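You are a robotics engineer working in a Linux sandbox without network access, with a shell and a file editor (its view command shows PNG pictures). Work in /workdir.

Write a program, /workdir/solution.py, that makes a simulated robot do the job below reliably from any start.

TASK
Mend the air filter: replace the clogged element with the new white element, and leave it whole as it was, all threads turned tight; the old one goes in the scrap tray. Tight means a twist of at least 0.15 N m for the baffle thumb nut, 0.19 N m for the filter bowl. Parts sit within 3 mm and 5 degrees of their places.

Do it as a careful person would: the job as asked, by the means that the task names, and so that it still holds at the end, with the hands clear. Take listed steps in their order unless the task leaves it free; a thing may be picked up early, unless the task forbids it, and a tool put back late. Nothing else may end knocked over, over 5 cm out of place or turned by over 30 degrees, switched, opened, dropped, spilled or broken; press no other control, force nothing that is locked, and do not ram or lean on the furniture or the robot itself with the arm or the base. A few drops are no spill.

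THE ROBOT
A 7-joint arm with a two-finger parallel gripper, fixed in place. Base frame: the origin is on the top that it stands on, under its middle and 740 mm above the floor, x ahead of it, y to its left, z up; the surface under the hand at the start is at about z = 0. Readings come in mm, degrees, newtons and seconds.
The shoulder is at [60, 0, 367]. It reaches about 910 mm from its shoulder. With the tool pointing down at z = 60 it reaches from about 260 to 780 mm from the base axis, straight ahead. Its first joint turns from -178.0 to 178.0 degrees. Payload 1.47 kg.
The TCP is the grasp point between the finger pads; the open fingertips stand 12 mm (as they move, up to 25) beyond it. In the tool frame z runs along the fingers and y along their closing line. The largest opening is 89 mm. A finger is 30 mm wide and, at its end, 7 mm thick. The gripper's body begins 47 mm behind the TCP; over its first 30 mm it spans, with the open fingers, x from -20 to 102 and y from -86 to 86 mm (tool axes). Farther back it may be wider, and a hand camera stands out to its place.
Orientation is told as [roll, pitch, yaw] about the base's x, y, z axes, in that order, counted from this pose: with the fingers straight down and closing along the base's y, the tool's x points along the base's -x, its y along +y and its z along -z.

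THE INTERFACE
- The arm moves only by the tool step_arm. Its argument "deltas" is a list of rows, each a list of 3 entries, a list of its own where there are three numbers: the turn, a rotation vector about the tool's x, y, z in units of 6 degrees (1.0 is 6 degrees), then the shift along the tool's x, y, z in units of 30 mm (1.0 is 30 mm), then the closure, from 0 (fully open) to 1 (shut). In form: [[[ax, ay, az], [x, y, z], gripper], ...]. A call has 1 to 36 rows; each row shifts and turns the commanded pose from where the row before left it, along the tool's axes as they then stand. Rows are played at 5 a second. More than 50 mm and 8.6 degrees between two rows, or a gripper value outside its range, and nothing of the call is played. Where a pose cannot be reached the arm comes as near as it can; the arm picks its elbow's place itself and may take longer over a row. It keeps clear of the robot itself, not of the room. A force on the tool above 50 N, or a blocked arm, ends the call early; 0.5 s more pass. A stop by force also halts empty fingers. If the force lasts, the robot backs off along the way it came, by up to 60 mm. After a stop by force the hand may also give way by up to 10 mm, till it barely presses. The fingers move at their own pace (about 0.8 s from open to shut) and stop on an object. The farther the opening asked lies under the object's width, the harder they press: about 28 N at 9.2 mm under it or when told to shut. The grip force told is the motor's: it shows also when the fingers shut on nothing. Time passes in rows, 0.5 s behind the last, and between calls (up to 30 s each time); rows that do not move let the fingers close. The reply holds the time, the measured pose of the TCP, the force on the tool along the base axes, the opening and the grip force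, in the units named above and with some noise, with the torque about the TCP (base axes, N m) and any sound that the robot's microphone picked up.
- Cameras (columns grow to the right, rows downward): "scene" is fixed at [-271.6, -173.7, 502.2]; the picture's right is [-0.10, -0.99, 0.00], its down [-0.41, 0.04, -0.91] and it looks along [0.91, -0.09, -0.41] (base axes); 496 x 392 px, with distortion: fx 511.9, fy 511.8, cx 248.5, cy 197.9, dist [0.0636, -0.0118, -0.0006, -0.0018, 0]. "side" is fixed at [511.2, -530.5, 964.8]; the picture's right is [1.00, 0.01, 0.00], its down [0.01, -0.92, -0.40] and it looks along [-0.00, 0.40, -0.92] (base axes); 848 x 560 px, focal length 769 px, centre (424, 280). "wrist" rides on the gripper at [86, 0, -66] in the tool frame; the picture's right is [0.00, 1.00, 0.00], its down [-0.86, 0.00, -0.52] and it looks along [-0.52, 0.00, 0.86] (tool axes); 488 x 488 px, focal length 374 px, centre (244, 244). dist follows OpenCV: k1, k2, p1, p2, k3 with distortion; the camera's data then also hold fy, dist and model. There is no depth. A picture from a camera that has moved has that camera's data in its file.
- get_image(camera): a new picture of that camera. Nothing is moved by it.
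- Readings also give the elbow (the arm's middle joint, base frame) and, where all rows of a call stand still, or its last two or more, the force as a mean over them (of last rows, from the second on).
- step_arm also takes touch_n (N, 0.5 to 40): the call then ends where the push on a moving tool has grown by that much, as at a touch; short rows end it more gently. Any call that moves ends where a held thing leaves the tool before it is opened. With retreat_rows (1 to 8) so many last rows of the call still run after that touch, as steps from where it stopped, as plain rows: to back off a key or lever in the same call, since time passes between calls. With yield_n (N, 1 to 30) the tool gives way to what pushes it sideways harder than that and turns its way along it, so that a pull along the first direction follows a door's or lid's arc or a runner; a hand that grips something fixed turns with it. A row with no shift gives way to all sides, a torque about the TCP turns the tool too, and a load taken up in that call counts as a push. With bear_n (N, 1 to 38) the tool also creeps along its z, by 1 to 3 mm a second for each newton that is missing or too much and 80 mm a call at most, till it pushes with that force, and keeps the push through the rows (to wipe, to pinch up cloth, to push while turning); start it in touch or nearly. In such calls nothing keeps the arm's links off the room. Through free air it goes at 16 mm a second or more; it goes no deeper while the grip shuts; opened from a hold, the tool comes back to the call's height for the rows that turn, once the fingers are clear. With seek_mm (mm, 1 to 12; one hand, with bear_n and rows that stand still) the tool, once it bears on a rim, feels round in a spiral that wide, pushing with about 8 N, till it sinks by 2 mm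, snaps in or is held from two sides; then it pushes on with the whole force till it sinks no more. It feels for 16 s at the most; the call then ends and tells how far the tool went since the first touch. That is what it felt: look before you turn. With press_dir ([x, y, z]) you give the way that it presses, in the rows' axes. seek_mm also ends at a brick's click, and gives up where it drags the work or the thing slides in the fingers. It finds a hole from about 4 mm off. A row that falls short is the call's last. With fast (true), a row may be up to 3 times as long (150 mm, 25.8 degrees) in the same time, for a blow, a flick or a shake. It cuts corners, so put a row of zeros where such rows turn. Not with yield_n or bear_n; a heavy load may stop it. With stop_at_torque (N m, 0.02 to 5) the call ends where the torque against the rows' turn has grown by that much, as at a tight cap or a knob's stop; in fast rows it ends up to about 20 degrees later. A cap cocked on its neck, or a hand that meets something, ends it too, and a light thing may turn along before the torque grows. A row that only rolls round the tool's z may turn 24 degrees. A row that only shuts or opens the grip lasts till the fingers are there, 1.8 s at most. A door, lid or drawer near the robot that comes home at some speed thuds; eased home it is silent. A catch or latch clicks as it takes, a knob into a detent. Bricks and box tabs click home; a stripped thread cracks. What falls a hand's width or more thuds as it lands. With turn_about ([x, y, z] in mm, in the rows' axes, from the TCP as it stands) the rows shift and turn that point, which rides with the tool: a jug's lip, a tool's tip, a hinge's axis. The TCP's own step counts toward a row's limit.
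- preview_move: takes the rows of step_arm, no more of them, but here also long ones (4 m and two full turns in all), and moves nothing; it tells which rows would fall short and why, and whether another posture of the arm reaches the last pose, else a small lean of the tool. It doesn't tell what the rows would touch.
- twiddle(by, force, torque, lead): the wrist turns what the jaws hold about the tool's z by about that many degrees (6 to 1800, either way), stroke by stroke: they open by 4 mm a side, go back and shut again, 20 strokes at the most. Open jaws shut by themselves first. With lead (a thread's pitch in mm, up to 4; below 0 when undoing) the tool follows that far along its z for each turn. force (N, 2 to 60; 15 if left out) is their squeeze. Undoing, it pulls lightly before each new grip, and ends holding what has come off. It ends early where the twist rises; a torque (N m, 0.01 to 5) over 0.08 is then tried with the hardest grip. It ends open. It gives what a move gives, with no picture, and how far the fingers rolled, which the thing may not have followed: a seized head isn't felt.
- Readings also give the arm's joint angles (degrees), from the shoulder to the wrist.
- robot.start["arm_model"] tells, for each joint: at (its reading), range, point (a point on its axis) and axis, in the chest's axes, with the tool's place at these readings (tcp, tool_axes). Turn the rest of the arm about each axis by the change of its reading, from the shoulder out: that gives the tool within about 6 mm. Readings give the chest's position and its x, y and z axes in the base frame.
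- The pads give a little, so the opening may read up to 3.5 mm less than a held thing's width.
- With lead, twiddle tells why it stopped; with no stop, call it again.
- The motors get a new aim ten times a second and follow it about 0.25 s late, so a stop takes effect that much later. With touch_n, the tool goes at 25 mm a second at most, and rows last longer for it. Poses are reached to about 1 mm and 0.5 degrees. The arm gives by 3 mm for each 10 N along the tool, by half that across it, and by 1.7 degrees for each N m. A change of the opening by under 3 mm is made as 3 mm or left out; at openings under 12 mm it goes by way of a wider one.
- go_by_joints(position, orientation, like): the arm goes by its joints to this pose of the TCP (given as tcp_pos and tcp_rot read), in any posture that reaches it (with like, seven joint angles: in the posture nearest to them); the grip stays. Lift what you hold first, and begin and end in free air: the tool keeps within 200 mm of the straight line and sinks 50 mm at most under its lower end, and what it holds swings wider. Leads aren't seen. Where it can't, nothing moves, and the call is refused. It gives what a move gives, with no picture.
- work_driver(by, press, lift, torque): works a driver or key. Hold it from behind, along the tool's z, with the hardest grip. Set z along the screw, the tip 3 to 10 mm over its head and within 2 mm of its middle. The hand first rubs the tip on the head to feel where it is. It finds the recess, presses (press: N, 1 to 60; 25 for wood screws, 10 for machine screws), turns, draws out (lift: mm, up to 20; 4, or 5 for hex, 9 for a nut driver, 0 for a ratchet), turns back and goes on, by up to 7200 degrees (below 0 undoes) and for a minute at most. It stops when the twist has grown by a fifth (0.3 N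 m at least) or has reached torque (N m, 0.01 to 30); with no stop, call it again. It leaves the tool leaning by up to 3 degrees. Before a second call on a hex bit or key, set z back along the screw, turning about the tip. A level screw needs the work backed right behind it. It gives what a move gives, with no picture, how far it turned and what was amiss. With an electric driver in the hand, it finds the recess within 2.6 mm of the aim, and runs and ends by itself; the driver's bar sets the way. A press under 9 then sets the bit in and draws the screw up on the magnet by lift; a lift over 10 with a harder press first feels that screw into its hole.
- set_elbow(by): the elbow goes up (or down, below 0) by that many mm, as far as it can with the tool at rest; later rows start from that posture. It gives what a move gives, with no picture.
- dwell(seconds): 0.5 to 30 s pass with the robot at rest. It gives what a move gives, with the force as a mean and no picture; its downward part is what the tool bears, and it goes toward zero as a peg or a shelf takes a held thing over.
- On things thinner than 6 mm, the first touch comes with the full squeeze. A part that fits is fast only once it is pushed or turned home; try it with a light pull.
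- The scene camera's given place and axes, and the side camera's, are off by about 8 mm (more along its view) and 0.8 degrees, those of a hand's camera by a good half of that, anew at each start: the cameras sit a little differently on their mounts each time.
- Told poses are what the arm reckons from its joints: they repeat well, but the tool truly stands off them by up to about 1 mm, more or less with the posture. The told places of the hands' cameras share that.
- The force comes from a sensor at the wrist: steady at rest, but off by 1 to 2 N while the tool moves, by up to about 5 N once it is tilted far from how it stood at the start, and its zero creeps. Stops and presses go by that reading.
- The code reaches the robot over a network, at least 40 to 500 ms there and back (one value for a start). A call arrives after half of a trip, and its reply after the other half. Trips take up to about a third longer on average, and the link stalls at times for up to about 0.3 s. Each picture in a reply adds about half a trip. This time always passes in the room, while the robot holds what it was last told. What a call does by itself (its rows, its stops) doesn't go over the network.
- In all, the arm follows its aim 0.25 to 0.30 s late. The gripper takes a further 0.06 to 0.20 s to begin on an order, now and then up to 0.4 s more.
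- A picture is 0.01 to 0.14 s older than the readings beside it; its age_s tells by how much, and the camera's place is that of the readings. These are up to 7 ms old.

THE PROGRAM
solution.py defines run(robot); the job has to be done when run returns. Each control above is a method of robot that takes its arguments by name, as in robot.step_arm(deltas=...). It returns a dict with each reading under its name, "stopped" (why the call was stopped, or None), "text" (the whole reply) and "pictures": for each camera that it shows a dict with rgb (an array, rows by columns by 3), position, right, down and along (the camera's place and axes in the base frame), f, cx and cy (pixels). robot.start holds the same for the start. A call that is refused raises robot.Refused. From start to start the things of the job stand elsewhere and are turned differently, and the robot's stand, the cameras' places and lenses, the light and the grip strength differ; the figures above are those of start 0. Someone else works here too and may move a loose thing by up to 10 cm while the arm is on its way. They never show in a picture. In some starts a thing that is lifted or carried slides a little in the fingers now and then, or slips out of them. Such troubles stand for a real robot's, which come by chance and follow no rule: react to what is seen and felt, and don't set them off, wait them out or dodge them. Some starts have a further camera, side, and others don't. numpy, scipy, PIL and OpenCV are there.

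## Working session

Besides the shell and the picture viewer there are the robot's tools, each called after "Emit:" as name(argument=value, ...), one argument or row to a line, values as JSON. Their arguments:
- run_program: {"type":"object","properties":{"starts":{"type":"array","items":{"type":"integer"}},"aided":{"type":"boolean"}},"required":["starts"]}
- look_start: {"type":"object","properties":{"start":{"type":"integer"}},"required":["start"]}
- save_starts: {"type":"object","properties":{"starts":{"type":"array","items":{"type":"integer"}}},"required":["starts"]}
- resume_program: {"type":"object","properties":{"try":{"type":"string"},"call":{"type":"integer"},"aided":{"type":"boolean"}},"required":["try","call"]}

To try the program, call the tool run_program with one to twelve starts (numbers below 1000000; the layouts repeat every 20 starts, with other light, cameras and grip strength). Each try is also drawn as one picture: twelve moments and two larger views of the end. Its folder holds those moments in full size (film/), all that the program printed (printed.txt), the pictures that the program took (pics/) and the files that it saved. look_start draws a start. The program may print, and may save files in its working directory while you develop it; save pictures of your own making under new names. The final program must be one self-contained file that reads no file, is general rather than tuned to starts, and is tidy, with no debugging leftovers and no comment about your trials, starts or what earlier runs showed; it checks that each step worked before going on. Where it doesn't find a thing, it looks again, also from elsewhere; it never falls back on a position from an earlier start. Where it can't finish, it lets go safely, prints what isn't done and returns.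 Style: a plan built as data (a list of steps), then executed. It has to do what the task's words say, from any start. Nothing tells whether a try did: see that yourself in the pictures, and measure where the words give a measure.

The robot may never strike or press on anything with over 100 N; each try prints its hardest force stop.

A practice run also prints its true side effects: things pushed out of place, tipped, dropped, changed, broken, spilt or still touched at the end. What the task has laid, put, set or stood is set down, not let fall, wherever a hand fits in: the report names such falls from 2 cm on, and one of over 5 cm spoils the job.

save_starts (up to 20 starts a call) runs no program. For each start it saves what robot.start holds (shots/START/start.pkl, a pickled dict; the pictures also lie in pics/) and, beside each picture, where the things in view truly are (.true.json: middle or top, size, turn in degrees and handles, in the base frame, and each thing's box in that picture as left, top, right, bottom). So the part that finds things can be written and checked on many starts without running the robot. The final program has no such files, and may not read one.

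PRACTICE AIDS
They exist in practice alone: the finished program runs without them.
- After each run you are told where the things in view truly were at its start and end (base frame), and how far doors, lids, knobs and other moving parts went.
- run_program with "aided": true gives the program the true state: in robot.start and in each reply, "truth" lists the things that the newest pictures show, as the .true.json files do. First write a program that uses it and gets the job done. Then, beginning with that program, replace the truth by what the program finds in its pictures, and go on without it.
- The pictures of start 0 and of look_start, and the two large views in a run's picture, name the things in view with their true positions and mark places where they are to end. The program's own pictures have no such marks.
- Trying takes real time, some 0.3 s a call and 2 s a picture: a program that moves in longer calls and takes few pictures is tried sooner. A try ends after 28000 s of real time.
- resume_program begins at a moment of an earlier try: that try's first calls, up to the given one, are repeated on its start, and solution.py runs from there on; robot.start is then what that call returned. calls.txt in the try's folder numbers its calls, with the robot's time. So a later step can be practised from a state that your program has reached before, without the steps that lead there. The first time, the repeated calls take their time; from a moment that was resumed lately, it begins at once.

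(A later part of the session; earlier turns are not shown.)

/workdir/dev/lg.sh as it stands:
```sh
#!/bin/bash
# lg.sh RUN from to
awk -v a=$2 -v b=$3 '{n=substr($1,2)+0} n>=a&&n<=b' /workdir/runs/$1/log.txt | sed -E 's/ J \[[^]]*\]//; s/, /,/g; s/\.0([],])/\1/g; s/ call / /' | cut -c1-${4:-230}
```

Emit:
run_program(
  starts=[9,16,19,21,23,24,25,26,27,28,29,30],
  aided=true,
)

```text
start 9: the program ran to its end; ended at 519 s after 280 calls; force stops 0; side effects: none; picture: runs/014_start9/film.png
truly, at the start (base frame, mm): white element middle [464.0, -319.0, 18.0], turned 125.0 degrees; baffle thumb nut middle [460.0, -120.0, 99.0], turned -45.0 degrees; filter bowl middle [460.0, -120.0, 95.0], turned -45.0 degrees; clogged element middle [460.0, -120.0, 72.0], turned -45.0 degrees; scrap tray top [350.0, 46.0, 4.0], turned 135.0 degrees
truly, at the end (base frame, mm): white element middle [460.0, -120.0, 72.0], turned 148.0 degrees; baffle thumb nut middle [460.0, -120.0, 99.0], turned -165.0 degrees; filter bowl middle [460.0, -120.0, 95.0], turned -150.0 degrees; clogged element middle [350.0, 45.0, 22.0], turned -10.0 degrees; scrap tray top [350.0, 46.0, 4.0], turned 135.0 degrees; leaflet middle [532.0, 113.0, 133.0], turned -43.0 degrees; scrap tray middle [350.0, 46.0, 15.0], turned -45.0 degrees
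[229] The baffle thumb nut is tight at 0.27 N m.
[276] The filter bowl is tight at 0.31 N m.
[280] Done: the filter has its new element and is screwed tight.

start 16: the program ran to its end; ended at 573 s after 291 calls; force stops 0; side effects: none; picture: runs/014_start16/film.png
truly, at the start (base frame, mm): white element middle [589.0, -209.0, 18.0], turned 64.0 degrees; baffle thumb nut middle [495.0, -156.0, 99.0], turned -45.0 degrees; filter bowl middle [495.0, -156.0, 95.0], turned -45.0 degrees; clogged element middle [495.0, -156.0, 72.0], turned -45.0 degrees; scrap tray top [385.0, 11.0, 4.0], turned 135.0 degrees; scrap tray middle [385.0, 11.0, 15.0], turned -45.0 degrees; leaflet middle [734.0, -45.0, 133.0], turned -55.0 degrees
truly, at the end (base frame, mm): white element middle [495.0, -156.0, 72.0], turned 77.0 degrees; baffle thumb nut middle [495.0, -156.0, 99.0], turned -169.0 degrees; filter bowl middle [495.0, -156.0, 95.0], turned -39.0 degrees; clogged element middle [387.0, 11.0, 22.0], turned -3.0 degrees; scrap tray top [385.0, 11.0, 4.0], turned 135.0 degrees; leaflet middle [734.0, -45.0, 133.0], turned -55.0 degrees; scrap tray middle [385.0, 11.0, 15.0], turned -45.0 degrees
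[102] Trouble: stopped in row 19: the held thing left the tool; the commanded pose is now the measured one.
[245] The baffle thumb nut is tight at 0.27 N m.
[286] The filter bowl is tight at 0.31 N m.
[291] Done: the filter has its new element and is screwed tight.

start 19: the program ran to its end; ended at 530 s after 293 calls; force stops 0; side effects: none; picture: runs/014_start19/film.png
truly, at the start (base frame, mm): white element middle [542.0, -178.0, 18.0], turned -100.0 degrees; baffle thumb nut middle [460.0, -120.0, 99.0], turned -45.0 degrees; filter bowl middle [460.0, -120.0, 95.0], turned -45.0 degrees; clogged element middle [460.0, -120.0, 72.0], turned -45.0 degrees; scrap tray top [350.0, 46.0, 4.0], turned 135.0 degrees; scrap tray middle [350.0, 46.0, 15.0], turned -45.0 degrees; leaflet middle [688.0, -58.0, 133.0], turned -56.0 degrees; fuse cover middle [251.0, 159.0, 16.0], turned 39.0 degrees
truly, at the end (base frame, mm): white element middle [460.0, -121.0, 72.0], turned -63.0 degrees; baffle thumb nut middle [460.0, -120.0, 99.0], turned -165.0 degrees; filter bowl middle [460.0, -120.0, 95.0], turned -38.0 degrees; clogged element middle [350.0, 45.0, 22.0], turned -10.0 degrees; scrap tray top [350.0, 46.0, 4.0], turned 135.0 degrees; leaflet middle [688.0, -58.0, 133.0], turned -56.0 degrees; scrap tray middle [350.0, 46.0, 15.0], turned -45.0 degrees
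[137] Trouble: stopped in row 4: the held thing left the tool; the commanded pose is now the measured one.
[239] The baffle thumb nut is tight at 0.26 N m.
[289] The filter bowl is tight at 0.33 N m.
[293] Done: the filter has its new element and is screwed tight.

start 21: the program ran to its end; ended at 507 s after 261 calls; force stops 0; side effects: none; picture: runs/014_start21/film.png
truly, at the start (base frame, mm): white element middle [510.0, -99.0, 18.0], turned 127.0 degrees; baffle thumb nut middle [424.0, -156.0, 99.0], turned -45.0 degrees; filter bowl middle [424.0, -156.0, 95.0], turned -45.0 degrees; clogged element middle [424.0, -156.0, 72.0], turned -45.0 degrees; scrap tray top [315.0, 11.0, 4.0], turned 135.0 degrees
truly, at the end (base frame, mm): white element middle [424.0, -156.0, 72.0], turned 65.0 degrees; baffle thumb nut middle [424.0, -156.0, 99.0], turned -50.0 degrees; filter bowl middle [424.0, -156.0, 95.0], turned -42.0 degrees; clogged element middle [314.0, 9.0, 22.0], turned 7.0 degrees; scrap tray top [315.0, 11.0, 4.0], turned 135.0 degrees; leaflet middle [598.0, 66.0, 133.0], turned -39.0 degrees; scrap tray middle [315.0, 11.0, 15.0], turned -45.0 degrees
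[216] The baffle thumb nut is tight at 0.24 N m.
[256] The filter bowl is tight at 0.32 N m.
[261] Done: the filter has its new element and is screwed tight.

start 23: the program ran to its end; ended at 453 s after 271 calls; force stops 0; side effects: none; picture: runs/014_start23/film.png
truly, at the start (base frame, mm): white element middle [709.0, 266.0, 18.0], turned 40.0 degrees; baffle thumb nut middle [460.0, 240.0, 99.0], turned 0.0 degrees; filter bowl middle [460.0, 240.0, 95.0], turned 0.0 degrees; clogged element middle [460.0, 240.0, 72.0], turned 0.0 degrees; scrap tray top [265.0, 280.0, 4.0], turned 180.0 degrees
truly, at the end (base frame, mm): white element middle [460.0, 240.0, 72.0], turned 48.0 degrees; baffle thumb nut middle [460.0, 240.0, 99.0], turned -147.0 degrees; filter bowl middle [460.0, 240.0, 95.0], turned 9.0 degrees; clogged element middle [267.0, 279.0, 22.0], turned 32.0 degrees; scrap tray top [265.0, 280.0, 4.0], turned 180.0 degrees; leaflet middle [471.0, 491.0, 133.0], turned -2.0 degrees; scrap tray middle [265.0, 280.0, 15.0], turned 0.0 degrees
[223] The baffle thumb nut is tight at 0.3 N m.
[265] The filter bowl is tight at 0.32 N m.
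[271] Done: the filter has its new element and is screwed tight.

start 24: the program ran to its end; ended at 486 s after 269 calls; force stops 0; side effects: none; picture: runs/014_start24/film.png
truly, at the start (base frame, mm): white element middle [570.0, -261.0, 18.0], turned 114.0 degrees; baffle thumb nut middle [566.0, -156.0, 99.0], turned -45.0 degrees; filter bowl middle [566.0, -156.0, 95.0], turned -45.0 degrees; clogged element middle [566.0, -156.0, 72.0], turned -45.0 degrees; scrap tray top [456.0, 11.0, 4.0], turned 135.0 degrees; fuse cover middle [357.0, 124.0, 16.0], turned 39.0 degrees; grey terminal block middle [324.0, 203.0, 17.0], turned -45.0 degrees; green terminal block middle [291.0, 171.0, 17.0], turned -45.0 degrees; red fuse middle [351.0, 231.0, 16.0], turned 45.0 degrees; orange terminal block middle [259.0, 138.0, 17.0], turned -45.0 degrees; parts holder middle [315.0, 194.0, 7.0], turned -45.0 degrees; beige fuse middle [377.0, 257.0, 16.0], turned 45.0 degrees; scrap tray middle [456.0, 11.0, 15.0], turned -45.0 degrees; leaflet middle [333.0, 503.0, 133.0], turned -45.0 degrees
truly, at the end (base frame, mm): white element middle [566.0, -155.0, 72.0], turned -176.0 degrees; baffle thumb nut middle [566.0, -156.0, 99.0], turned -171.0 degrees; filter bowl middle [566.0, -156.0, 95.0], turned -158.0 degrees; clogged element middle [453.0, 9.0, 22.0], turned 33.0 degrees; scrap tray top [456.0, 11.0, 4.0], turned 135.0 degrees; leaflet middle [755.0, 18.0, 133.0], turned -30.0 degrees; scrap tray middle [456.0, 11.0, 15.0], turned -45.0 degrees
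[225] The baffle thumb nut is tight at 0.27 N m.
[263] The filter bowl is tight at 0.32 N m.
[269] Done: the filter has its new element and is screwed tight.

start 25: the program ran to its end; ended at 486 s after 298 calls; force stops 0; side effects: none; picture: runs/014_start25/film.png
truly, at the start (base frame, mm): white element middle [553.0, -149.0, 18.0], turned -113.0 degrees; baffle thumb nut middle [495.0, -85.0, 99.0], turned -45.0 degrees; filter bowl middle [495.0, -85.0, 95.0], turned -45.0 degrees; clogged element middle [495.0, -85.0, 72.0], turned -45.0 degrees; scrap tray top [385.0, 81.0, 4.0], turned 135.0 degrees; leaflet middle [596.0, 177.0, 133.0], turned -47.0 degrees; beige fuse middle [306.0, 327.0, 16.0], turned 45.0 degrees; fuse cover middle [286.0, 194.0, 16.0], turned 39.0 degrees; red fuse middle [281.0, 302.0, 16.0], turned 45.0 degrees; grey terminal block middle [253.0, 274.0, 17.0], turned -45.0 degrees; scrap tray middle [385.0, 81.0, 15.0], turned -45.0 degrees; parts holder middle [244.0, 265.0, 7.0], turned -45.0 degrees; green terminal block middle [220.0, 242.0, 17.0], turned -45.0 degrees; orange terminal block middle [188.0, 209.0, 17.0], turned -45.0 degrees; leaflet middle [262.0, 573.0, 133.0], turned -45.0 degrees
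truly, at the end (base frame, mm): white element middle [496.0, -85.0, 72.0], turned -47.0 degrees; baffle thumb nut middle [495.0, -85.0, 99.0], turned 169.0 degrees; filter bowl middle [492.0, -79.0, 104.0], turned -167.0 degrees; clogged element middle [386.0, 81.0, 22.0], turned -10.0 degrees; scrap tray top [385.0, 81.0, 4.0], turned 135.0 degrees; leaflet middle [596.0, 177.0, 133.0], turned -47.0 degrees; scrap tray middle [385.0, 81.0, 15.0], turned -45.0 degrees
[231] The baffle thumb nut is tight at 0.3 N m.
[255] Trouble: the fingers shut to 53.1 mm, which is not the filter bowl.
[264] Trouble: the fingers shut to 53.8 mm, which is not the filter bowl.
[273] Trouble: the fingers shut to 53.8 mm, which is not the filter bowl.
[282] Trouble: the fingers shut to 53.8 mm, which is not the filter bowl.
[291] Trouble: the fingers shut to 53.1 mm, which is not the filter bowl.
[298] Not done: screw the filter bowl tight; see that the clogged element is still in the tray; take the hand away.

start 26: the program ran to its end; ended at 470 s after 285 calls; force stops 0; side effects: none; picture: runs/014_start26/film.png
truly, at the start (base frame, mm): white element middle [688.0, 242.0, 18.0], turned -172.0 degrees; baffle thumb nut middle [560.0, 240.0, 99.0], turned 0.0 degrees; filter bowl middle [560.0, 240.0, 95.0], turned 0.0 degrees; clogged element middle [560.0, 240.0, 72.0], turned 0.0 degrees; scrap tray top [365.0, 280.0, 4.0], turned 180.0 degrees
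truly, at the end (base frame, mm): white element middle [561.0, 240.0, 72.0], turned -168.0 degrees; baffle thumb nut middle [560.0, 240.0, 99.0], turned -129.0 degrees; filter bowl middle [560.0, 240.0, 95.0], turned 82.0 degrees; clogged element middle [367.0, 278.0, 22.0], turned 37.0 degrees; scrap tray top [365.0, 280.0, 4.0], turned 180.0 degrees; leaflet middle [464.0, 519.0, 133.0], turned -7.0 degrees; scrap tray middle [365.0, 280.0, 15.0], turned 0.0 degrees
[235] The baffle thumb nut is tight at 0.3 N m.
[280] The filter bowl is tight at 0.33 N m.
[285] Done: the filter has its new element and is screwed tight.

start 27: the program ran to its end; ended at 453 s after 267 calls; force stops 0; side effects: none; picture: runs/014_start27/film.png
truly, at the start (base frame, mm): white element middle [560.0, -148.0, 18.0], turned -81.0 degrees; baffle thumb nut middle [389.0, -120.0, 99.0], turned -45.0 degrees; filter bowl middle [389.0, -120.0, 95.0], turned -45.0 degrees; clogged element middle [389.0, -120.0, 72.0], turned -45.0 degrees; scrap tray top [279.0, 46.0, 4.0], turned 135.0 degrees; leaflet middle [572.0, 92.0, 133.0], turned -45.0 degrees; scrap tray middle [279.0, 46.0, 15.0], turned -45.0 degrees
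truly, at the end (base frame, mm): white element middle [389.0, -120.0, 72.0], turned -85.0 degrees; baffle thumb nut middle [389.0, -120.0, 99.0], turned -168.0 degrees; filter bowl middle [389.0, -120.0, 95.0], turned -161.0 degrees; clogged element middle [283.0, 46.0, 22.0], turned -3.0 degrees; scrap tray top [279.0, 46.0, 4.0], turned 135.0 degrees; leaflet middle [572.0, 92.0, 133.0], turned -45.0 degrees; scrap tray middle [279.0, 46.0, 15.0], turned -45.0 degrees
[217] The baffle thumb nut is tight at 0.26 N m.
[261] The filter bowl is tight at 0.33 N m.
[267] Done: the filter has its new element and is screwed tight.

start 28: the program ran to its end; ended at 719 s after 376 calls; force stops 0; side effects: none; picture: runs/014_start28/film.png
truly, at the start (base frame, mm): white element middle [650.0, 164.0, 18.0], turned -44.0 degrees; baffle thumb nut middle [510.0, 290.0, 99.0], turned 0.0 degrees; filter bowl middle [510.0, 290.0, 95.0], turned 0.0 degrees; clogged element middle [510.0, 290.0, 72.0], turned 0.0 degrees; scrap tray top [315.0, 330.0, 4.0], turned 180.0 degrees; grey terminal block middle [85.0, 373.0, 17.0], turned 0.0 degrees; red fuse middle [85.0, 412.0, 16.0], turned 90.0 degrees; green terminal block middle [85.0, 327.0, 17.0], turned 0.0 degrees; fuse cover middle [165.0, 340.0, 16.0], turned 84.0 degrees; beige fuse middle [85.0, 448.0, 16.0], turned 90.0 degrees; orange terminal block middle [85.0, 281.0, 17.0], turned 0.0 degrees; parts holder middle [85.0, 360.0, 7.0], turned 0.0 degrees; scrap tray middle [315.0, 330.0, 15.0], turned 0.0 degrees; leaflet middle [-120.0, 591.0, 133.0], turned 0.0 degrees
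truly, at the end (base frame, mm): white element middle [510.0, 290.0, 72.0], turned -27.0 degrees; baffle thumb nut middle [510.0, 290.0, 99.0], turned -144.0 degrees; filter bowl middle [510.0, 290.0, 95.0], turned 11.0 degrees; clogged element middle [316.0, 327.0, 22.0], turned 39.0 degrees; scrap tray top [315.0, 330.0, 4.0], turned 180.0 degrees; leaflet middle [604.0, 460.0, 133.0], turned -3.0 degrees; scrap tray middle [315.0, 330.0, 15.0], turned 0.0 degrees
[32] Trouble: the filter does not show clearly.
[66] Trouble: the filter does not show clearly.
[241] Trouble: stopped in row 7: the held thing left the tool; the commanded pose is now the measured one.
[332] The baffle thumb nut is tight at 0.26 N m.
[371] The filter bowl is tight at 0.35 N m.
[376] Done: the filter has its new element and is screwed tight.

start 29: the program ran to its end; ended at 567 s after 291 calls; force stops 0; side effects: none; picture: runs/014_start29/film.png
truly, at the start (base frame, mm): white element middle [464.0, -319.0, 18.0], turned 125.0 degrees; baffle thumb nut middle [460.0, -120.0, 99.0], turned -45.0 degrees; filter bowl middle [460.0, -120.0, 95.0], turned -45.0 degrees; clogged element middle [460.0, -120.0, 72.0], turned -45.0 degrees; scrap tray top [350.0, 46.0, 4.0], turned 135.0 degrees; leaflet middle [532.0, 113.0, 133.0], turned -43.0 degrees; scrap tray middle [350.0, 46.0, 15.0], turned -45.0 degrees
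truly, at the end (base frame, mm): white element middle [460.0, -120.0, 72.0], turned 146.0 degrees; baffle thumb nut middle [460.0, -120.0, 99.0], turned 154.0 degrees; filter bowl middle [460.0, -120.0, 95.0], turned -163.0 degrees; clogged element middle [350.0, 45.0, 22.0], turned -10.0 degrees; scrap tray top [350.0, 46.0, 4.0], turned 135.0 degrees; leaflet middle [532.0, 113.0, 133.0], turned -43.0 degrees; scrap tray middle [350.0, 46.0, 15.0], turned -45.0 degrees
[225] Trouble: the baffle thumb nut took only 0.3 N m.
[244] The baffle thumb nut is tight at 0.32 N m.
[285] The filter bowl is tight at 0.34 N m.
[291] Done: the filter has its new element and is screwed tight.

start 30: the program ran to its end; ended at 492 s after 285 calls; force stops 0; side effects: none; picture: runs/014_start30/film.png
truly, at the start (base frame, mm): white element middle [362.0, -623.0, 18.0], turned 47.0 degrees; baffle thumb nut middle [290.0, -410.0, 99.0], turned -90.0 degrees; filter bowl middle [290.0, -410.0, 95.0], turned -90.0 degrees; clogged element middle [290.0, -410.0, 72.0], turned -90.0 degrees; scrap tray top [330.0, -215.0, 4.0], turned 90.0 degrees; leaflet middle [544.0, -352.0, 133.0], turned -82.0 degrees; scrap tray middle [330.0, -215.0, 15.0], turned -90.0 degrees; fuse cover middle [340.0, -65.0, 16.0], turned -6.0 degrees
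truly, at the end (base frame, mm): white element middle [291.0, -410.0, 72.0], turned 55.0 degrees; baffle thumb nut middle [290.0, -410.0, 99.0], turned 124.0 degrees; filter bowl middle [290.0, -410.0, 95.0], turned -83.0 degrees; clogged element middle [327.0, -216.0, 22.0], turned -48.0 degrees; scrap tray top [330.0, -215.0, 4.0], turned 90.0 degrees; leaflet middle [544.0, -352.0, 133.0], turned -82.0 degrees; scrap tray middle [330.0, -215.0, 15.0], turned -90.0 degrees
[137] Trouble: the white element is no longer between the fingers.
[239] The baffle thumb nut is tight at 0.25 N m.
[280] The filter bowl is tight at 0.35 N m.
[285] Done: the filter has its new element and is screwed tight.
```

```bash
cd /workdir; dev/lg.sh 014_start25 231 266 250; echo; grep -E "calib" runs/014_start28/log.txt | cut -c1-220; echo; dev/lg.sh 014_start29 208 245 200
```

```text
[231 375s] PIC 27 screw_tight>sits_at>look
[231 375s] settle baffle thumb nut ([495.3,-85.5,90.4],0,0) 0.86 true ([495,-85,99],90,0)
[231 375s] PRINT The baffle thumb nut is tight at 0.3 N m.
[232 378s] put_on>take>find>travel [644.3,-254.9,130.1] [0,0,156.4] F [-0.1,-0.3,0.2] Tz -0.01 w 44.5 0.0 
[233 379s] put_on>take>find>travel [644.1,-255.6,130] [0,0,156.5] F [0.2,-0.1,0.1] Tz -0.01 w 44.5 0.1 
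[234 379s] PIC 28 put_on>take>find>look
[234 379s] settle filter bowl ([643.8,-256.2,-0],0,1) 0.97 true ([643,-256,49],0,0)
[234 379s] SEE spot filter bowl ([643.8,-256.2,-0],0,1) true ([643,-256,49],0,0)
[235 380s] put_on>take>pick_up>straddle>open_to [644.2,-255.6,129.9] [0,0,156.5] F [0.1,-0.2,0.1] Tz -0.01 w 69.4 0.1 
[236 381s] put_on>take>pick_up>straddle>travel [643.7,-256.4,133.6] [0,0,156.5] F [0,-0.3,0.3] Tz 0.0 w 69.4 0.0 
[237 385s] put_on>take>pick_up>straddle>feel [643.9,-256.2,59.9] [0,0,156.5] F [0,-0.5,0.7] Tz -0.01 w 69.4 0.0 
[238 385s] PIC 29 put_on>take>pick_up>look
[238 385s] settle filter bowl ([643.8,-256.2,-0.1],0,-1) 0.94 true ([643,-256,49],0,0)
[239 387s] put_on>take>pick_up>grip>open_to [643.8,-256.2,60] [0,0,156.5] F [0,-0.6,0.6] Tz -0.02 w 49.6 25.1 
[240 388s] put_on>take>pick_up>lift>feel [644.2,-256,72] [0,0,156.5] F [0,-0.2,-0.4] Tz -0.02 w 49.6 25.3 ([644,-256,61],12,0)
[241 393s] put_on>travel [494.8,-85.4,204.8] [0,-0.1,-70.9] F [0.2,-0.3,-0.7] Tz 0.0 w 49.6 25.4 ([495,-86,194],145,0)
[242 393s] PIC 30 put_on>measure_held>look
[242 393s] settle filter bowl ([495.7,-86.4,144.5],0.1,132) 0.88 true ([495,-86,194],145,0)
[242 393s] SEE held filter bowl True [-1.2,0.5,60.3] [0,-0,-1] ([495.7,-86.4,144.5],0.1,132) true ([495,-86,194],145,0)
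[243 399s] put_on>feel [495.2,-86,117.9] [0.1,-0.1,-71.1] F [0.1,-0.5,0.5] Tz -0.01 w 49.6 25.8 stopped in row 24: the force on the tool changed by as much as was asked; the commanded pose now lies on the row's line,as far along as the tool got ([496
[244 399s] PIC 31 put_on>measure_held>look
[244 399s] settle filter bowl ([496.2,-88,55.9],0.1,131) 0.9 true ([496,-87,107],57,1)
[244 399s] SEE held filter bowl True [-2.1,0.1,62] [0,0,-1] ([496.2,-88,55.9],0.1,131) true ([496,-87,107],57,1)
[245 401s] put_on>press [495.7,-85.9,117.8] [0.1,-0.2,-71.1] F [-3.4,0.2,7.5] Tz -0.02 w 49.6 25.3 ([496,-87,107],57,1)
[246 402s] put_on>feel [495.4,-85.8,117.4] [0,-0.1,-71.1] F [0.4,-0.5,-0.3] Tz -0.02 w 49.3 25.6 stopped in row 2: the force on the tool changed by as much as was asked; the commanded pose now lies on the row's line,as far along as the tool got ([496
[247 402s] PIC 32 put_on>measure_held>look
[247 402s] settle filter bowl ([496.8,-88.6,54.3],0.1,131) 0.7 true ([496,-86,107],56,2)
[247 402s] SEE held filter bowl True [-3,0.4,63.1] [0,0,-1] ([496.8,-88.6,54.3],0.1,131) true ([496,-86,107],56,2)
[248 403s] put_on>release>open_to [495.4,-85.9,117.4] [0.1,-0.1,-71.1] F [0.4,-0.3,0.3] Tz -0.01 w 69.4 0.1 
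[249 404s] put_on>sits_at>travel [494.3,-85.7,185.6] [0.1,-0.1,-71] F [0.1,-0.1,-0.3] Tz -0.02 w 69.4 0.0 
[250 405s] put_on>sits_at>travel [496,-85.4,185.5] [0.1,-0.1,-71.1] F [0.3,-0.3,0] Tz -0.01 w 69.4 0.1 
[251 405s] PIC 33 put_on>sits_at>look
[251 405s] settle filter bowl ([494,-82.7,49.7],0,0) 0.52 true ([492,-79,104],48,13)
[252 406s] screw_tight>grip_on_filter>straddle>open_to [496,-85.4,185.4] [0.1,-0.1,-71.1] F [0.2,-0.2,-0.1] Tz -0.01 w 75.5 0.1 
[253 407s] screw_tight>grip_on_filter>straddle>travel [495.9,-85.2,183.5] [0,0,-71.1] F [0.1,0,0.1] Tz -0.01 w 75.5 0.1 
[254 410s] screw_tight>grip_on_filter>straddle>feel [495.9,-85.2,109.8] [0,-0.1,-71.1] F [0.3,-0.4,0.3] Tz -0.01 w 75.5 0.0 
[255 412s] screw_tight>grip_on_filter>grip>open_to [495.2,-85.6,110.2] [-0.4,0.1,-71.1] F [-2.4,0,1.6] Tz 0.01 w 53.1 25.8 
[255 412s] PRINT Trouble: the fingers shut to 53.1 mm,which is not the filter bowl.
[256 414s] regroup [495.3,-85.8,110.2] [-0.4,0.1,-71.1] F [-2.3,-0.1,1.5] Tz 0.01 w 53.1 26.3 
[257 415s] regroup>open_to [495.9,-85.7,109.4] [0,-0.2,-71.1] F [0.1,-0.3,0.4] Tz -0.01 w 68.5 0.1 
[258 419s] regroup>feel [495.9,-85.2,201.3] [0,-0.2,-71.1] F [0.2,-0.1,0] Tz 0.0 w 68.5 0.1 
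[259 420s] regroup [496.1,-85.3,201.3] [0,-0.2,-71.1] F [0.3,-0.2,-0.2] Tz -0.01 w 68.5 0.1 
[260 421s] regroup [495.2,-85.7,199.7] [-0.1,0.2,-71.1] F [-0.2,-0.3,0.1] Tz -0.01 w 68.5 0.1 
[261 422s] screw_tight>grip_on_filter>straddle>open_to [495.2,-85.7,199.6] [-0.1,0.2,-71.1] F [0.1,-0.4,0.4] Tz -0.01 w 75.5 0.0 
[262 423s] screw_tight>grip_on_filter>straddle>travel [495.4,-85.9,182.6] [-0.2,0.2,-71.1] F [0.2,-0.4,0] Tz -0.01 w 75.5 0.1 
[263 426s] screw_tight>grip_on_filter>straddle>feel [495.5,-85.5,109.8] [-0.1,0.2,-71.1] F [0.1,-0.4,0.7] Tz -0.01 w 75.5 0.1 
[264 428s] screw_tight>grip_on_filter>grip>open_to [495,-85.6,109.8] [-0.2,0.2,-71.1] F [0,-0.4,0.5] Tz 0.0 w 53.8 26.1 
[264 428s] PRINT Trouble: the fingers shut to 53.8 mm,which is not the filter bowl.
[265 430s] regroup [495,-85.6,109.8] [-0.2,0.2,-71.1] F [0.1,-0.3,0.5] Tz -0.01 w 53.8 25.1 
[266 431s] regroup>open_to [495,-85.5,109.7] [-0.2,0.2,-71.1] F [0.2,-0.5,0.3] Tz -0.01 w 68.5 0.0 

[9 14s] SEE calib ([499.9, 285.8, 46.0], 0.0, 0) [-1.29, 5.31, -6.95, 0.08, 0.39, 0.23] 0.45 true ([510.0, 290.0, 95.0], 46.0, 0)
[9 14s] SEE calib ([600.1, 410.9, 46.0], 0.0, -3) [-1.54, 36.64, -3.92, 5.38, 0.41, 0.25] 0.24 true ([510.0, 290.0, 95.0], 46.0, 0)
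[17 30s] SEE calib ([517.0, 286.7, 46.0], 0.0, 0) [0.64, 3.07, -10.85, -0.04, 0.01, 0.01] 0.42 true ([510.0, 290.0, 95.0], 46.0, 0)
[17 30s] SEE calib ([585.8, 417.8, 46.0], 0.0, 177) [2.94, 19.66, -19.22, 1.85, 0.79, 0.48] 0.24 true ([510.0, 290.0, 95.0], 46.0, 0)
[24 44s] SEE calib ([513.4, 300.4, 46.0], 0.0, 0) [0.52, 2.15, -16.68, 0.06, -0.07, -0.04] 0.82 true ([510.0, 290.0, 95.0], 46.0, 0)
[32 56s] SEE calib ([511.1, 293.6, 46.0], 0.0, 0) [-0.39, 0.31, -13.88, 0.3, 0.14, 0.09] 0.45 true ([510.0, 290.0, 95.0], 46.0, 0)
[43 73s] SEE calib ([500.1, 285.8, 46.0], 0.0, 0) [-0.9, 5.52, -6.55, 0.12, 0.33, 0.2] 0.44 true ([510.0, 290.0, 95.0], 46.0, 0)
[43 73s] SEE calib ([588.8, 409.0, 46.0], 0.0, -3) [2.76, 7.14, 0.56, 2.11, -0.08, -0.05] 0.26 true ([510.0, 290.0, 95.0], 46.0, 0)
[50 87s] SEE calib ([516.6, 286.7, 46.0], 0.0, 0) [0.82, 3.01, -10.75, -0.03, -0.01, -0.01] 0.42 true ([510.0, 290.0, 95.0], 46.0, 0)
[50 87s] SEE calib ([603.0, 423.5, 46.0], 0.0, 87) [-6.06, -5.85, 1.21, 0.02, -0.1, -0.06] 0.15 true ([510.0, 290.0, 95.0], 46.0, 0)
[57 100s] SEE calib ([513.3, 300.1, 46.0], 0.0, 0) [0.47, 1.95, -16.18, 0.03, -0.06, -0.04] 0.78 true ([510.0, 290.0, 95.0], 46.0, 0)
[66 113s] SEE calib ([511.4, 294.9, 46.0], 0.0, 0) [-0.56, 2.06, -12.06, 0.63, 0.09, 0.05] 0.44 true ([510.0, 290.0, 95.0], 46.0, 0)
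[78 132s] SEE calib ([499.6, 285.8, 46.0], 0.0, 0) [-0.93, 5.68, -7.78, 0.06, 0.35, 0.21] 0.44 true ([510.0, 290.0, 95.0], 46.0, 0)
[78 132s] SEE calib ([607.2, 418.1, 46.0], 0.0, -3) [2.89, 0.68, 0.16, -0.01, 0.15, 0.09] 0.16 true ([510.0, 290.0, 95.0], 46.0, 0)
[85 146s] SEE calib ([516.5, 286.8, 46.0], 0.0, 0) [0.39, 2.89, -10.66, -0.03, 0.03, 0.02] 0.42 true ([510.0, 290.0, 95.0], 46.0, 0)
[85 146s] SEE calib ([605.0, 419.0, 46.0], 0.0, -3) [1.9, 0.2, 1.28, -0.15, 0.19, 0.12] 0.2 true ([510.0, 290.0, 95.0], 46.0, 0)
[93 161s] SEE calib ([513.2, 300.0, 46.0], 0.0, 0) [0.45, 1.94, -16.16, 0.02, -0.04, -0.03] 0.87 true ([510.0, 290.0, 95.0], 46.0, 0)
[101 172s] SEE calib ([509.5, 290.6, 46.0], 0.0, 0) [1.89, -2.81, -14.51, 0.16, -0.03, -0.02] 0.87 true ([510.0, 290.0, 95.0], 46.0, 0)

[208 411s] screw_tight>wind_back [458.9,-120.6,121.3] [0,0.1,-76.8] F [-0.1,0.1,-0.3] Tz -0.01 w 36.3 0.0 
[209 413s] screw_tight>wind_back>grip>open_to [459.5,-120.1,121.4] [0,0.1,-76.8] F [1.9,0.9,-0.2] Tz -0.03 w 24.4 28.0 
[210 416s] screw_tight [459.7,-120.1,120.8] [0,-0.1,42.9] F [1.9,1.8,2.2] Tz 0.01 w 24.4 28.2 ([460,-120,100],91,0)
[211 418s] screw_tight>wind_back>release>open_to [459,-120,119] [0.3,0,43] F [-0.1,0,0.1] Tz -0.01 w 36.3 0.1 
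[212 421s] screw_tight>wind_back [458.7,-119.6,119.4] [-0.4,0.2,-76.8] F [-0.2,-0.1,0] Tz 0.0 w 36.3 0.1 
[213 422s] screw_tight>wind_back [459,-120,122.1] [0.3,-0.1,-76.6] F [-0.2,0,-0.6] Tz -0.01 w 36.3 0.1 
[214 424s] screw_tight>wind_back>grip>open_to [459.5,-120.1,122.3] [0.3,-0.1,-76.6] F [0.3,0.5,0.5] Tz 0.0 w 24.4 28.2 
[215 427s] screw_tight [459.5,-120.3,121.3] [-0.1,-0.1,43.1] F [-0.2,0,2.5] Tz 0.05 w 24.4 28.1 ([460,-120,100],90,0)
[216 430s] screw_tight>wind_back>release>open_to [459.4,-120.3,121.2] [-0.1,-0.1,42.9] F [-0.3,0.1,0.1] Tz -0.01 w 36.3 0.1 
[217 433s] screw_tight>wind_back [459,-120,120.2] [0.3,-0.1,-76.6] F [-0.4,0.1,-0.3] Tz 0.01 w 36.3 0.1 
[218 434s] screw_tight>wind_back [458.9,-120.3,121] [0.3,-0.1,-76.9] F [-0.1,0.2,-0.2] Tz 0.0 w 36.3 0.1 
[219 436s] screw_tight>wind_back>grip>open_to [459.5,-120.2,120.8] [-0.1,-0.2,-76.9] F [2.1,0.2,-0.2] Tz -0.03 w 24.4 28.0 
[220 437s] screw_tight [459.6,-121.2,120.9] [-0.1,-0.2,-87.9] F [0.6,-2,-0.4] Tz -0.18 w 24.4 27.9 stopped in row 2: the torque grew by the amount asked; the commanded pose is now the measured one ([4
[221 438s] screw_tight>wind_back>release>open_to [459.1,-120.2,120.9] [-0.2,-0.2,-87.3] F [-0.4,0,-0.2] Tz 0.0 w 44.3 0.1 
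[222 440s] screw_tight>wind_back [459.1,-119.4,121.8] [-0.2,-0.2,-156.3] F [-0.1,0.2,-0.4] Tz -0.01 w 44.3 0.0 
[223 442s] screw_tight>wind_back>grip>open_to [459.7,-120.1,121.6] [-0.1,-0.2,-156.1] F [1,-2.6,-0.3] Tz -0.03 w 24.4 27.8 
[224 443s] screw_tight [459.7,-120.1,121.6] [0.1,-0.2,-159.6] F [0.7,-2.6,-0.1] Tz 0.14 w 24.4 28.5 ([460,-120,99],90,0)
[225 444s] screw_tight [459.7,-120.1,121.6] [0,-0.1,-163.7] F [0.7,-3.1,-0.5] Tz 0.3 w 24.4 28.2 ([460,-120,99],90,0)
[225 444s] PRINT Trouble: the baffle thumb nut took only 0.3 N m.
[226 446s] regroup [459.7,-120.1,121.6] [0,0,-164] F [0.9,-3.2,-0.3] Tz 0.12 w 24.4 28.1 ([460,-120,99],90,0)
[227 447s] regroup>release>open_to [459,-118.6,121.3] [0,0,-164] F [-0.1,0.1,-0.2] Tz 0.0 w 44.3 0.0 
[228 451s] regroup>feel [459.2,-118.7,199.8] [0,0,-164] F [-0.2,0.3,-0.4] Tz 0.0 w 44.7 0.0 
[229 452s] regroup [459.3,-118.7,199.6] [0,0,-164] F [-0.1,0.2,-0.3] Tz 0.0 w 44.7 0.1 
[230 454s] regroup [458.8,-120.1,200.7] [0,0,-164.7] F [-0.1,0.1,-0.3] Tz 0.0 w 44.7 0.1 
[231 455s] screw_tight>grip_on_filter>straddle>open_to [458.7,-119.8,200.4] [0,0,-164.7] F [-0.1,0,-0.2] Tz 0.01 w 44.7 0.0 
[232 457s] screw_tight>grip_on_filter>straddle>travel [458.9,-120,144.1] [0,0.1,-76.8] F [-0.4,0.1,-0.2] Tz 0.0 w 44.3 0.1 
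[233 459s] screw_tight>grip_on_filter>straddle>feel [458.7,-119.6,121.4] [0,0,-76.8] F [0,0.3,-0.4] Tz 0.01 w 44.3 0.0 
[234 461s] screw_tight>grip_on_filter>grip>open_to [459.3,-119.3,121.8] [0.2,0,-76.7] F [3,0.6,-0.5] Tz 0.05 w 24.8 28.1 
[235 462s] screw_tight [459.3,-120.4,121.4] [0.3,-0.1,-77.1] F [2.3,-0.9,-0.2] Tz -0.11 w 24.8 27.3 stopped in row 2: the torque grew by the amount asked; the commanded pose is now the measured one ([
[236 464s] screw_tight>wind_back>release>open_to [458.7,-119.5,121.6] [0.3,0,-77.1] F [-0.1,0.2,-0.2] Tz 0.0 w 44.7 0.1 
[237 466s] screw_tight>wind_back [458.8,-118.4,121.2] [-0.3,0,-156.8] F [-0.1,0.3,-0.1] Tz 0.0 w 44.7 0.0 
[238 467s] screw_tight>wind_back [458.7,-119.7,122.4] [0.2,0.1,-156.5] F [-0.4,0.3,-0.3] Tz 0.0 w 44.7 0.0 
[239 468s] screw_tight>wind_back>grip>open_to [459,-120.1,122.4] [0.3,0.2,-156.6] F [-0.1,-1.6,1] Tz -0.08 w 24.4 27.9 
[240 469s] screw_tight [459.4,-119.9,122.4] [0.3,0.1,-160.1] F [0.5,-0.9,-0.1] Tz 0.24 w 23.9 28.2 ([460,-120,99],90,0)
[241 470s] screw_tight [459.4,-120,122.4] [0.3,0.1,-164] F [0.2,-0.3,-0.1] Tz 0.32 w 24.4 28.0 ([460,-120,99],90,0)
[242 472s] screw_tight>release>open_to [459.4,-119.9,122.4] [0.3,0.1,-164.6] F [0.1,0.2,0] Tz 0.0 w 44.3 0.2 
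[243 473s] screw_tight>sits_at>travel [458.4,-119.4,144.4] [0.2,0,-164.5] F [-0.2,0.1,-0.5] Tz -0.01 w 44.3 0.0 
[244 473s] PIC 27 screw_tight>sits_at>look
[244 473s] settle baffle thumb nut ([458.1,-120.1,88.5],0,0) 0.87 true ([460,-120,99],90,0)
[244 473s] PRINT The baffle thumb nut is tight at 0.32 N m.
[245 476s] put_on>take>find>travel [588.9,-224.9,130.6] [0.2,0,157.2] F [-0.1,1,0.2] Tz 0.01 w 44.3 0.1 
```

```bash
cd /workdir; dev/lg.sh 014_start16 100 108 210; echo; dev/lg.sh 014_start19 135 142 210; echo;  dev/lg.sh 014_start28 238 246 210; echo; grep -h "put_on>press" runs/014*/log.txt | awk '{print $0}' | sed -E 's/.* w ([0-9]+).*\] (.*)\(\[.*/\1 \2/' | sort | uniq -c; grep -h -A1 "sits_at>look" runs/014*/log.txt | grep settle | sed -E 's/.*settle ([a-z ]+) \(\[.*, ([-0-9.]+)\].*\) ([01]\.[0-9]+) true \(\[.*\], ([0-9.]+), .*/\1 \3 \2 \4/' | sort | awk '{k=$1; n[k]++; s[k]=s[k]" "$(NF-2); d[k]=d[k]" "sprintf("%.1f",$(NF-1)-$NF)} END{for(k in n) print k, s[k], "\n", d[k]}'
```

```text
[100 212s] take>take_off>feel [493.9,-155.8,137.8] [-0.2,-0.3,-79.3] F [-0.1,0.7,0.1] Tz -0.02 w 24.8 27.7 ([494,-156,115],105,0)
[101 214s] take>take_off>lift>feel [493.8,-155.7,149.3] [-0.2,-0.3,-79.3] F [-0.1,0.4,0.1] Tz -0.02 w 24.8 27.6 ([494,-156,127],117,0)
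[102 218s] park>first_free>travel [591.7,-334.4,152.2] [0,-0.2,148.3] F [0,0.4,-0.3] Tz -0.02 w 0.0 23.1 heard: thud stopped in row 19: the held thing left the tool; the commanded pose is now the measured one (
[102 218s] PRINT Trouble: stopped in row 19: the held thing left the tool; the commanded pose is now the measured one.
[103 220s] regroup [591.6,-334.6,152.4] [0.1,0,148.4] F [-0.3,0.4,0.3] Tz -0.02 w 0.0 22.1 ([605,-325,10],0,0)
[104 222s] regroup>open_to [591.6,-334.6,152.3] [0.1,0,148.4] F [-0.2,0.5,0.3] Tz -0.02 w 14.8 0.0 
[105 225s] regroup>feel [591.9,-333.9,200.4] [0.1,0,148.4] F [-0.5,0.5,0.2] Tz -0.02 w 14.8 0.0 
[106 226s] regroup [591.8,-334,199.9] [0.1,0,148.4] F [-0.3,0.6,0.3] Tz -0.02 w 14.8 0.0 
[107 228s] park>take>find>open_to [591.8,-334,199.9] [0.1,0,148.4] F [-0.4,0.5,0.2] Tz -0.02 w 88.8 0.1 
[108 230s] park>take>find>search>look_around>travel [591.4,-334.7,200.5] [0.2,0,-92.1] F [-0.7,0,0.6] Tz -0.01 w 88.8 0.1 

[135 247s] put_on>take>pick_up>grip>open_to [543.5,-178,38.5] [0.2,0.1,139.8] F [0.9,0.2,0.1] Tz -0.01 w 29.9 27.7 
[136 248s] put_on>take>pick_up>lift>feel [543.6,-178.1,50.3] [0.2,0.1,139.8] F [1,-0.1,-0.4] Tz -0.01 w 29.9 27.8 ([542,-178,30],12,0)
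[137 249s] put_on>travel [542.8,-178.1,133.2] [0.1,0.2,139.8] F [0.5,0.1,-0.2] Tz -0.01 w 0.0 20.8 stopped in row 4: the held thing left the tool; the commanded pose is now the measured one ([538,-172,18],0,0)
[137 249s] PRINT Trouble: stopped in row 4: the held thing left the tool; the commanded pose is now the measured one.
[138 251s] regroup [543.1,-178.1,133] [0.2,0.1,139.8] F [0.8,0,-0.2] Tz -0.01 w 0.0 21.2 ([538,-172,18],0,0)
[139 252s] regroup>open_to [543.1,-178.1,133.1] [0.2,0.1,139.8] F [0.8,0.1,-0.3] Tz -0.01 w 14.7 0.0 
[140 256s] regroup>feel [543,-178.1,200.9] [0.1,0.2,139.8] F [0.5,-0.1,-0.1] Tz -0.01 w 14.7 0.0 
[141 257s] regroup [542.8,-178,200.6] [0.1,0.1,139.8] F [0.8,0.3,0.1] Tz -0.01 w 14.7 0.0 
[142 258s] put_on>find>open_to [542.8,-178,200.6] [0.1,0.1,139.8] F [0.5,0,0] Tz -0.01 w 88.9 0.0 

[238 450s] PIC 53 put_on>take>pick_up>look
[238 450s] settle baffle thumb nut ([627.4,288.9,0],0,0) 0.9 true ([629,288,10],0,0)
[239 452s] put_on>take>pick_up>grip>open_to [627.6,289.1,31.6] [0,0,-153.2] F [0,-0.9,1.5] Tz 0.0 w 24.1 27.0 
[240 454s] put_on>take>pick_up>lift>feel [627.3,289.2,43.3] [0,0,-153.2] F [-0.1,-0.9,0.7] Tz 0.01 w 24.1 26.9 ([628,289,21],12,0)
[241 456s] put_on>travel [621.5,288.2,153.6] [0.1,0.1,-146] F [-0.3,-1.1,0.6] Tz 0.0 w 0.0 21.4 heard: thud stopped in row 7: the held thing left the tool; the commanded pose is now the measured one ([628,290,1
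[241 456s] PRINT Trouble: stopped in row 7: the held thing left the tool; the commanded pose is now the measured one.
[242 458s] regroup [621.4,288.3,153.6] [0.1,0,-146] F [-0.3,-1,0.6] Tz 0.0 w 0.0 21.6 ([628,290,10],0,0)
[243 459s] regroup>open_to [621.4,288.3,153.6] [0.1,0,-146] F [-0.3,-0.9,0.5] Tz 0.0 w 14.8 0.0 
[244 462s] regroup>feel [621.4,288.6,199.9] [0.1,0.1,-146] F [-0.2,-1,0.5] Tz 0.0 w 14.8 0.0 
[245 463s] regroup [621.3,288.5,199.6] [0.1,0,-146] F [-0.2,-1,0.5] Tz 0.0 w 14.8 0.1 
[246 465s] put_on>find>open_to [621.3,288.6,199.5] [0.1,0,-146] F [-0.1,-0.9,0.5] Tz 0.0 w 88.9 0.1 

      7 24 
      1 28 
      4 29 
      1 48 
      1 48 stopped in row 6: it sank and bears again, or is held from two sides; the commanded pose is now the measured one 
      4 49 
white  0.79 0.86 0.86 0.86 0.88 0.88 0.88 0.89 0.9 0.91 0.91 0.91 
  0.3 -0.2 0.1 0.7 -0.2 0.1 0.4 0.0 0.2 -0.3 -0.3 0.2
baffle  0.81 0.82 0.83 0.83 0.83 0.84 0.84 0.85 0.86 0.86 0.86 0.86 0.87 0.87 0.87 0.88 0.88 0.88 0.88 0.89 0.89 0.89 0.89 0.9 
  -0.1 -0.3 0.3 0.7 -0.4 -0.7 0.3 -0.3 0.4 -0.8 0.2 0.3 -1.5 -0.9 0.4 -0.2 -1.3 0.3 0.3 -0.1 -1.5 -0.5 0.4 -0.1
filter  0.52 0.96 0.96 0.96 0.96 0.98 0.98 0.98 0.98 0.98 0.98 0.98 0.98 0.98 0.99 0.99 0.99 0.99 0.99 0.99 0.99 0.99 0.99 
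  1.7 -0.2 -0.7 -0.3 -0.3 -0.3 0.8 -0.3 -0.1 -0.1 0.0 0.1 0.3 0.4 -0.4 0.0 0.1 0.3 0.5 0.5 0.6 0.8 0.4
```

```bash
cd /workdir; for r in runs/01[124]_*; do echo -n "$r "; grep "SEE calib" $r/log.txt | tail -1 | cut -d' ' -f5- | sed 's/, /,/g'; done; sed -n 1,40p dev/bench.py
```

```text
runs/011_start10 ([289.9,-410.2,46.0],0.0,90) [3.39,-1.35,0.08,-0.13,0.43,-0.18] 0.92 true ([290.0,-410.0,95.0],46.0,0)
runs/011_start3 ([459.8,238.9,46.0],0.0,0) [-2.0,-0.77,-2.73,-0.19,0.02,0.08] 0.95 true ([460.0,240.0,95.0],46.0,0)
runs/011_start4 ([564.9,-155.9,46.0],0.0,136) [-3.2,-0.24,-6.15,0.57,0.27,-0.74] 0.95 true ([566.0,-156.0,95.0],46.0,0)
runs/011_start5 ([494.3,-85.3,46.0],0.0,137) [-6.73,-2.33,5.07,0.02,0.69,-1.81] 0.91 true ([495.0,-85.0,95.0],46.0,0)
runs/011_start6 ([559.2,240.4,46.0],0.0,-2) [-0.3,6.4,-2.5,0.01,-0.95,1.21] 0.92 true ([560.0,240.0,95.0],46.0,0)
runs/011_start7 ([388.8,-119.6,46.0],0.0,137) [0.72,3.76,-0.32,0.11,0.69,-1.6] 0.95 true ([389.0,-120.0,95.0],46.0,0)
runs/011_start8 ([510.0,290.0,46.0],0.0,0) [-0.55,4.11,5.56,-0.47,0.07,-0.12] 0.93 true ([510.0,290.0,95.0],46.0,0)
runs/011_start9 ([459.6,-119.8,46.0],0.0,135) [-2.26,1.79,-0.24,0.29,0.33,-0.08] 0.93 true ([460.0,-120.0,95.0],46.0,0)
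runs/012_start11 ([510.9,289.6,46.0],0.0,-1) [0.56,0.55,-2.95,-0.02,-0.0,0.23] 0.93 true ([510.0,290.0,95.0],46.0,0)
runs/012_start12 ([566.4,-155.1,46.0],0.0,135) [0.22,-2.16,-4.38,0.06,0.21,0.04] 0.96 true ([566.0,-156.0,95.0],46.0,0)
runs/012_start13 ([425.0,-155.3,46.0],0.0,136) [-2.71,0.6,-1.18,-0.08,0.45,-1.1] 0.93 true ([424.0,-156.0,95.0],46.0,0)
runs/012_start14 ([565.7,-155.8,46.0],0.0,135) [-2.58,3.66,-4.57,0.14,0.18,0.26] 0.92 true ([566.0,-156.0,95.0],46.0,0)
runs/012_start15 ([495.4,-156.1,46.0],0.0,135) [-0.0,1.93,-7.88,-0.08,-0.64,0.03] 0.93 true ([495.0,-156.0,95.0],46.0,0)
runs/012_start16 ([494.6,-155.3,46.0],0.0,135) [0.69,-3.26,-4.23,0.38,0.03,0.39] 0.95 true ([495.0,-156.0,95.0],46.0,0)
runs/012_start17 ([510.6,289.9,46.0],0.0,6) [-10.54,-0.53,-1.72,0.43,2.84,-5.05] 0.91 true ([510.0,290.0,95.0],46.0,0)
runs/012_start18 ([423.9,-155.7,46.0],0.0,135) [2.33,1.19,-1.88,-0.3,0.18,-0.17] 0.97 true ([424.0,-156.0,95.0],46.0,0)
runs/012_start19 ([461.0,-120.2,46.0],0.0,135) [2.86,-2.58,0.43,0.15,0.07,-0.04] 0.88 true ([460.0,-120.0,95.0],46.0,0)
runs/012_start20 ([494.4,-226.5,46.0],0.0,136) [-4.21,-4.46,1.36,-0.02,-0.11,-0.26] 0.95 true ([495.0,-226.0,95.0],46.0,0)
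runs/012_start21 ([424.5,-155.8,46.0],0.0,135) [-0.81,7.07,-4.38,-0.34,0.23,0.28] 0.95 true ([424.0,-156.0,95.0],46.0,0)
runs/012_start22 ([290.7,-509.5,46.0],0.0,91) [0.57,1.83,4.68,-0.1,0.88,-1.1] 0.92 true ([290.0,-510.0,95.0],46.0,0)
runs/014_start16 ([494.4,-155.4,46.0],0.0,135) [0.08,-3.27,-4.31,0.38,0.21,0.12] 0.96 true ([495.0,-156.0,95.0],46.0,0)
runs/014_start19 ([461.0,-120.2,46.0],0.0,135) [2.59,-2.73,0.29,0.11,0.09,0.06] 0.94 true ([460.0,-120.0,95.0],46.0,0)
runs/014_start21 ([424.4,-155.8,46.0],0.0,135) [-1.22,7.34,-4.36,-0.29,0.32,0.19] 0.98 true ([424.0,-156.0,95.0],46.0,0)
runs/014_start23 ([459.9,240.6,46.0],0.0,0) [0.43,-0.14,2.65,0.17,-0.24,-0.14] 0.96 true ([460.0,240.0,95.0],46.0,0)
runs/014_start24 ([564.5,-154.9,46.0],0.0,135) [4.33,1.42,6.48,0.08,0.09,0.05] 0.92 true ([566.0,-156.0,95.0],46.0,0)
runs/014_start25 ([495.3,-85.4,46.0],0.0,135) [-2.07,3.45,-7.41,-0.12,0.11,0.07] 0.95 true ([495.0,-85.0,95.0],46.0,0)
runs/014_start26 ([559.5,239.9,46.0],0.0,0) [-1.1,-4.5,3.19,0.47,-0.19,-0.12] 0.96 true ([560.0,240.0,95.0],46.0,0)
runs/014_start27 ([388.5,-119.7,46.0],0.0,135) [1.34,2.56,-4.76,0.31,0.46,0.28] 0.96 true ([389.0,-120.0,95.0],46.0,0)
runs/014_start28 ([509.5,290.6,46.0],0.0,0) [1.89,-2.81,-14.51,0.16,-0.03,-0.02] 0.87 true ([510.0,290.0,95.0],46.0,0)
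runs/014_start29 ([459.0,-119.8,46.0],0.0,135) [-3.88,5.04,-6.93,-0.09,-0.03,-0.02] 0.93 true ([460.0,-120.0,95.0],46.0,0)
runs/014_start30 ([290.3,-409.5,46.0],0.0,90) [-1.84,1.25,-2.04,0.2,0.24,0.15] 0.94 true ([290.0,-410.0,95.0],46.0,0)
runs/014_start9 ([459.7,-119.6,46.0],0.0,135) [-1.9,1.75,-0.11,0.27,0.18,0.11] 0.95 true ([460.0,-120.0,95.0],46.0,0)
from ld import *
import collections
from multiprocessing import Pool
def job_of(r):
    j=Job.__new__(Job); j.filter,j.tray,j.leaflet,j.mount=r.filter,r.tray,r.leaflet,r.mount; j.places={}; j.held=None; j.lost_at=None; return j
def one(n):
    cv2.setNumThreads(1)
    r=Run(n); j=job_of(r); out=[]
    sets=[[0,1,2]]+[[i] for i in r.idx('find>look')][:7]
    for s in sets:
        vs=[r.view(i) for i in s]
        for part in PARTS.values():
            t=vs[-1].m['truth'].get(part.name)
            if not t: continue
            c=np.array(t['centre']); foot=at_height(c,t['foot_top_z'][0])
            vis=max(v.shows(v.project(part.body+foot)).mean() for v in vs)
            onf=apart(c,r.filter.origin)<12
            if onf or (len(s)>1 and part is not NEW): vis=-1 if onf else vis
            if vis<0 and part is not NEW and s[0]%3: continue
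            if 0<vis<0.95 or (vis==0 and s[0]%2): continue
            j.places={q:Pose(at_height(u['centre'],u['foot_top_z'][0])) for q in PARTS.values() for u in [vs[-1].m['truth'].get(q.name)] if u and q is not part}
            t0=time.process_time(); p=j.spot(vs,part); dt=time.process_time()-t0
            e=None if p is None else np.linalg.norm(p(part.height/2*UP)-c)
            out.append((n,s[0],part.name,'vis' if vis>0 else 'onf' if onf else 'out','none' if e is None else 'ok' if e<7 else 'WRONG',p and (p.origin.round().tolist(),round(p.tilt)),c.tolist(),round(dt,1)))
    return out
if __name__=='__main__':
    names=[f.split('/')[-2] for f in sorted(glob.glob(f'/workdir/runs/{sys.argv[1]}/meta.pkl')) if '012_start21' not in f]
    res=sum(Pool(2).map(one,names),[])
    for k,v in sorted(collections.Counter(x[2:5] for x in res).items()): print(k,v)
    print('cpu',np.mean([x[-1] for x in res]),max(x[-1] for x in res))
    for x in [x for x in res if x[4]=='WRONG' or x[3:5]==('vis','none')][:25]: print(*x)
```

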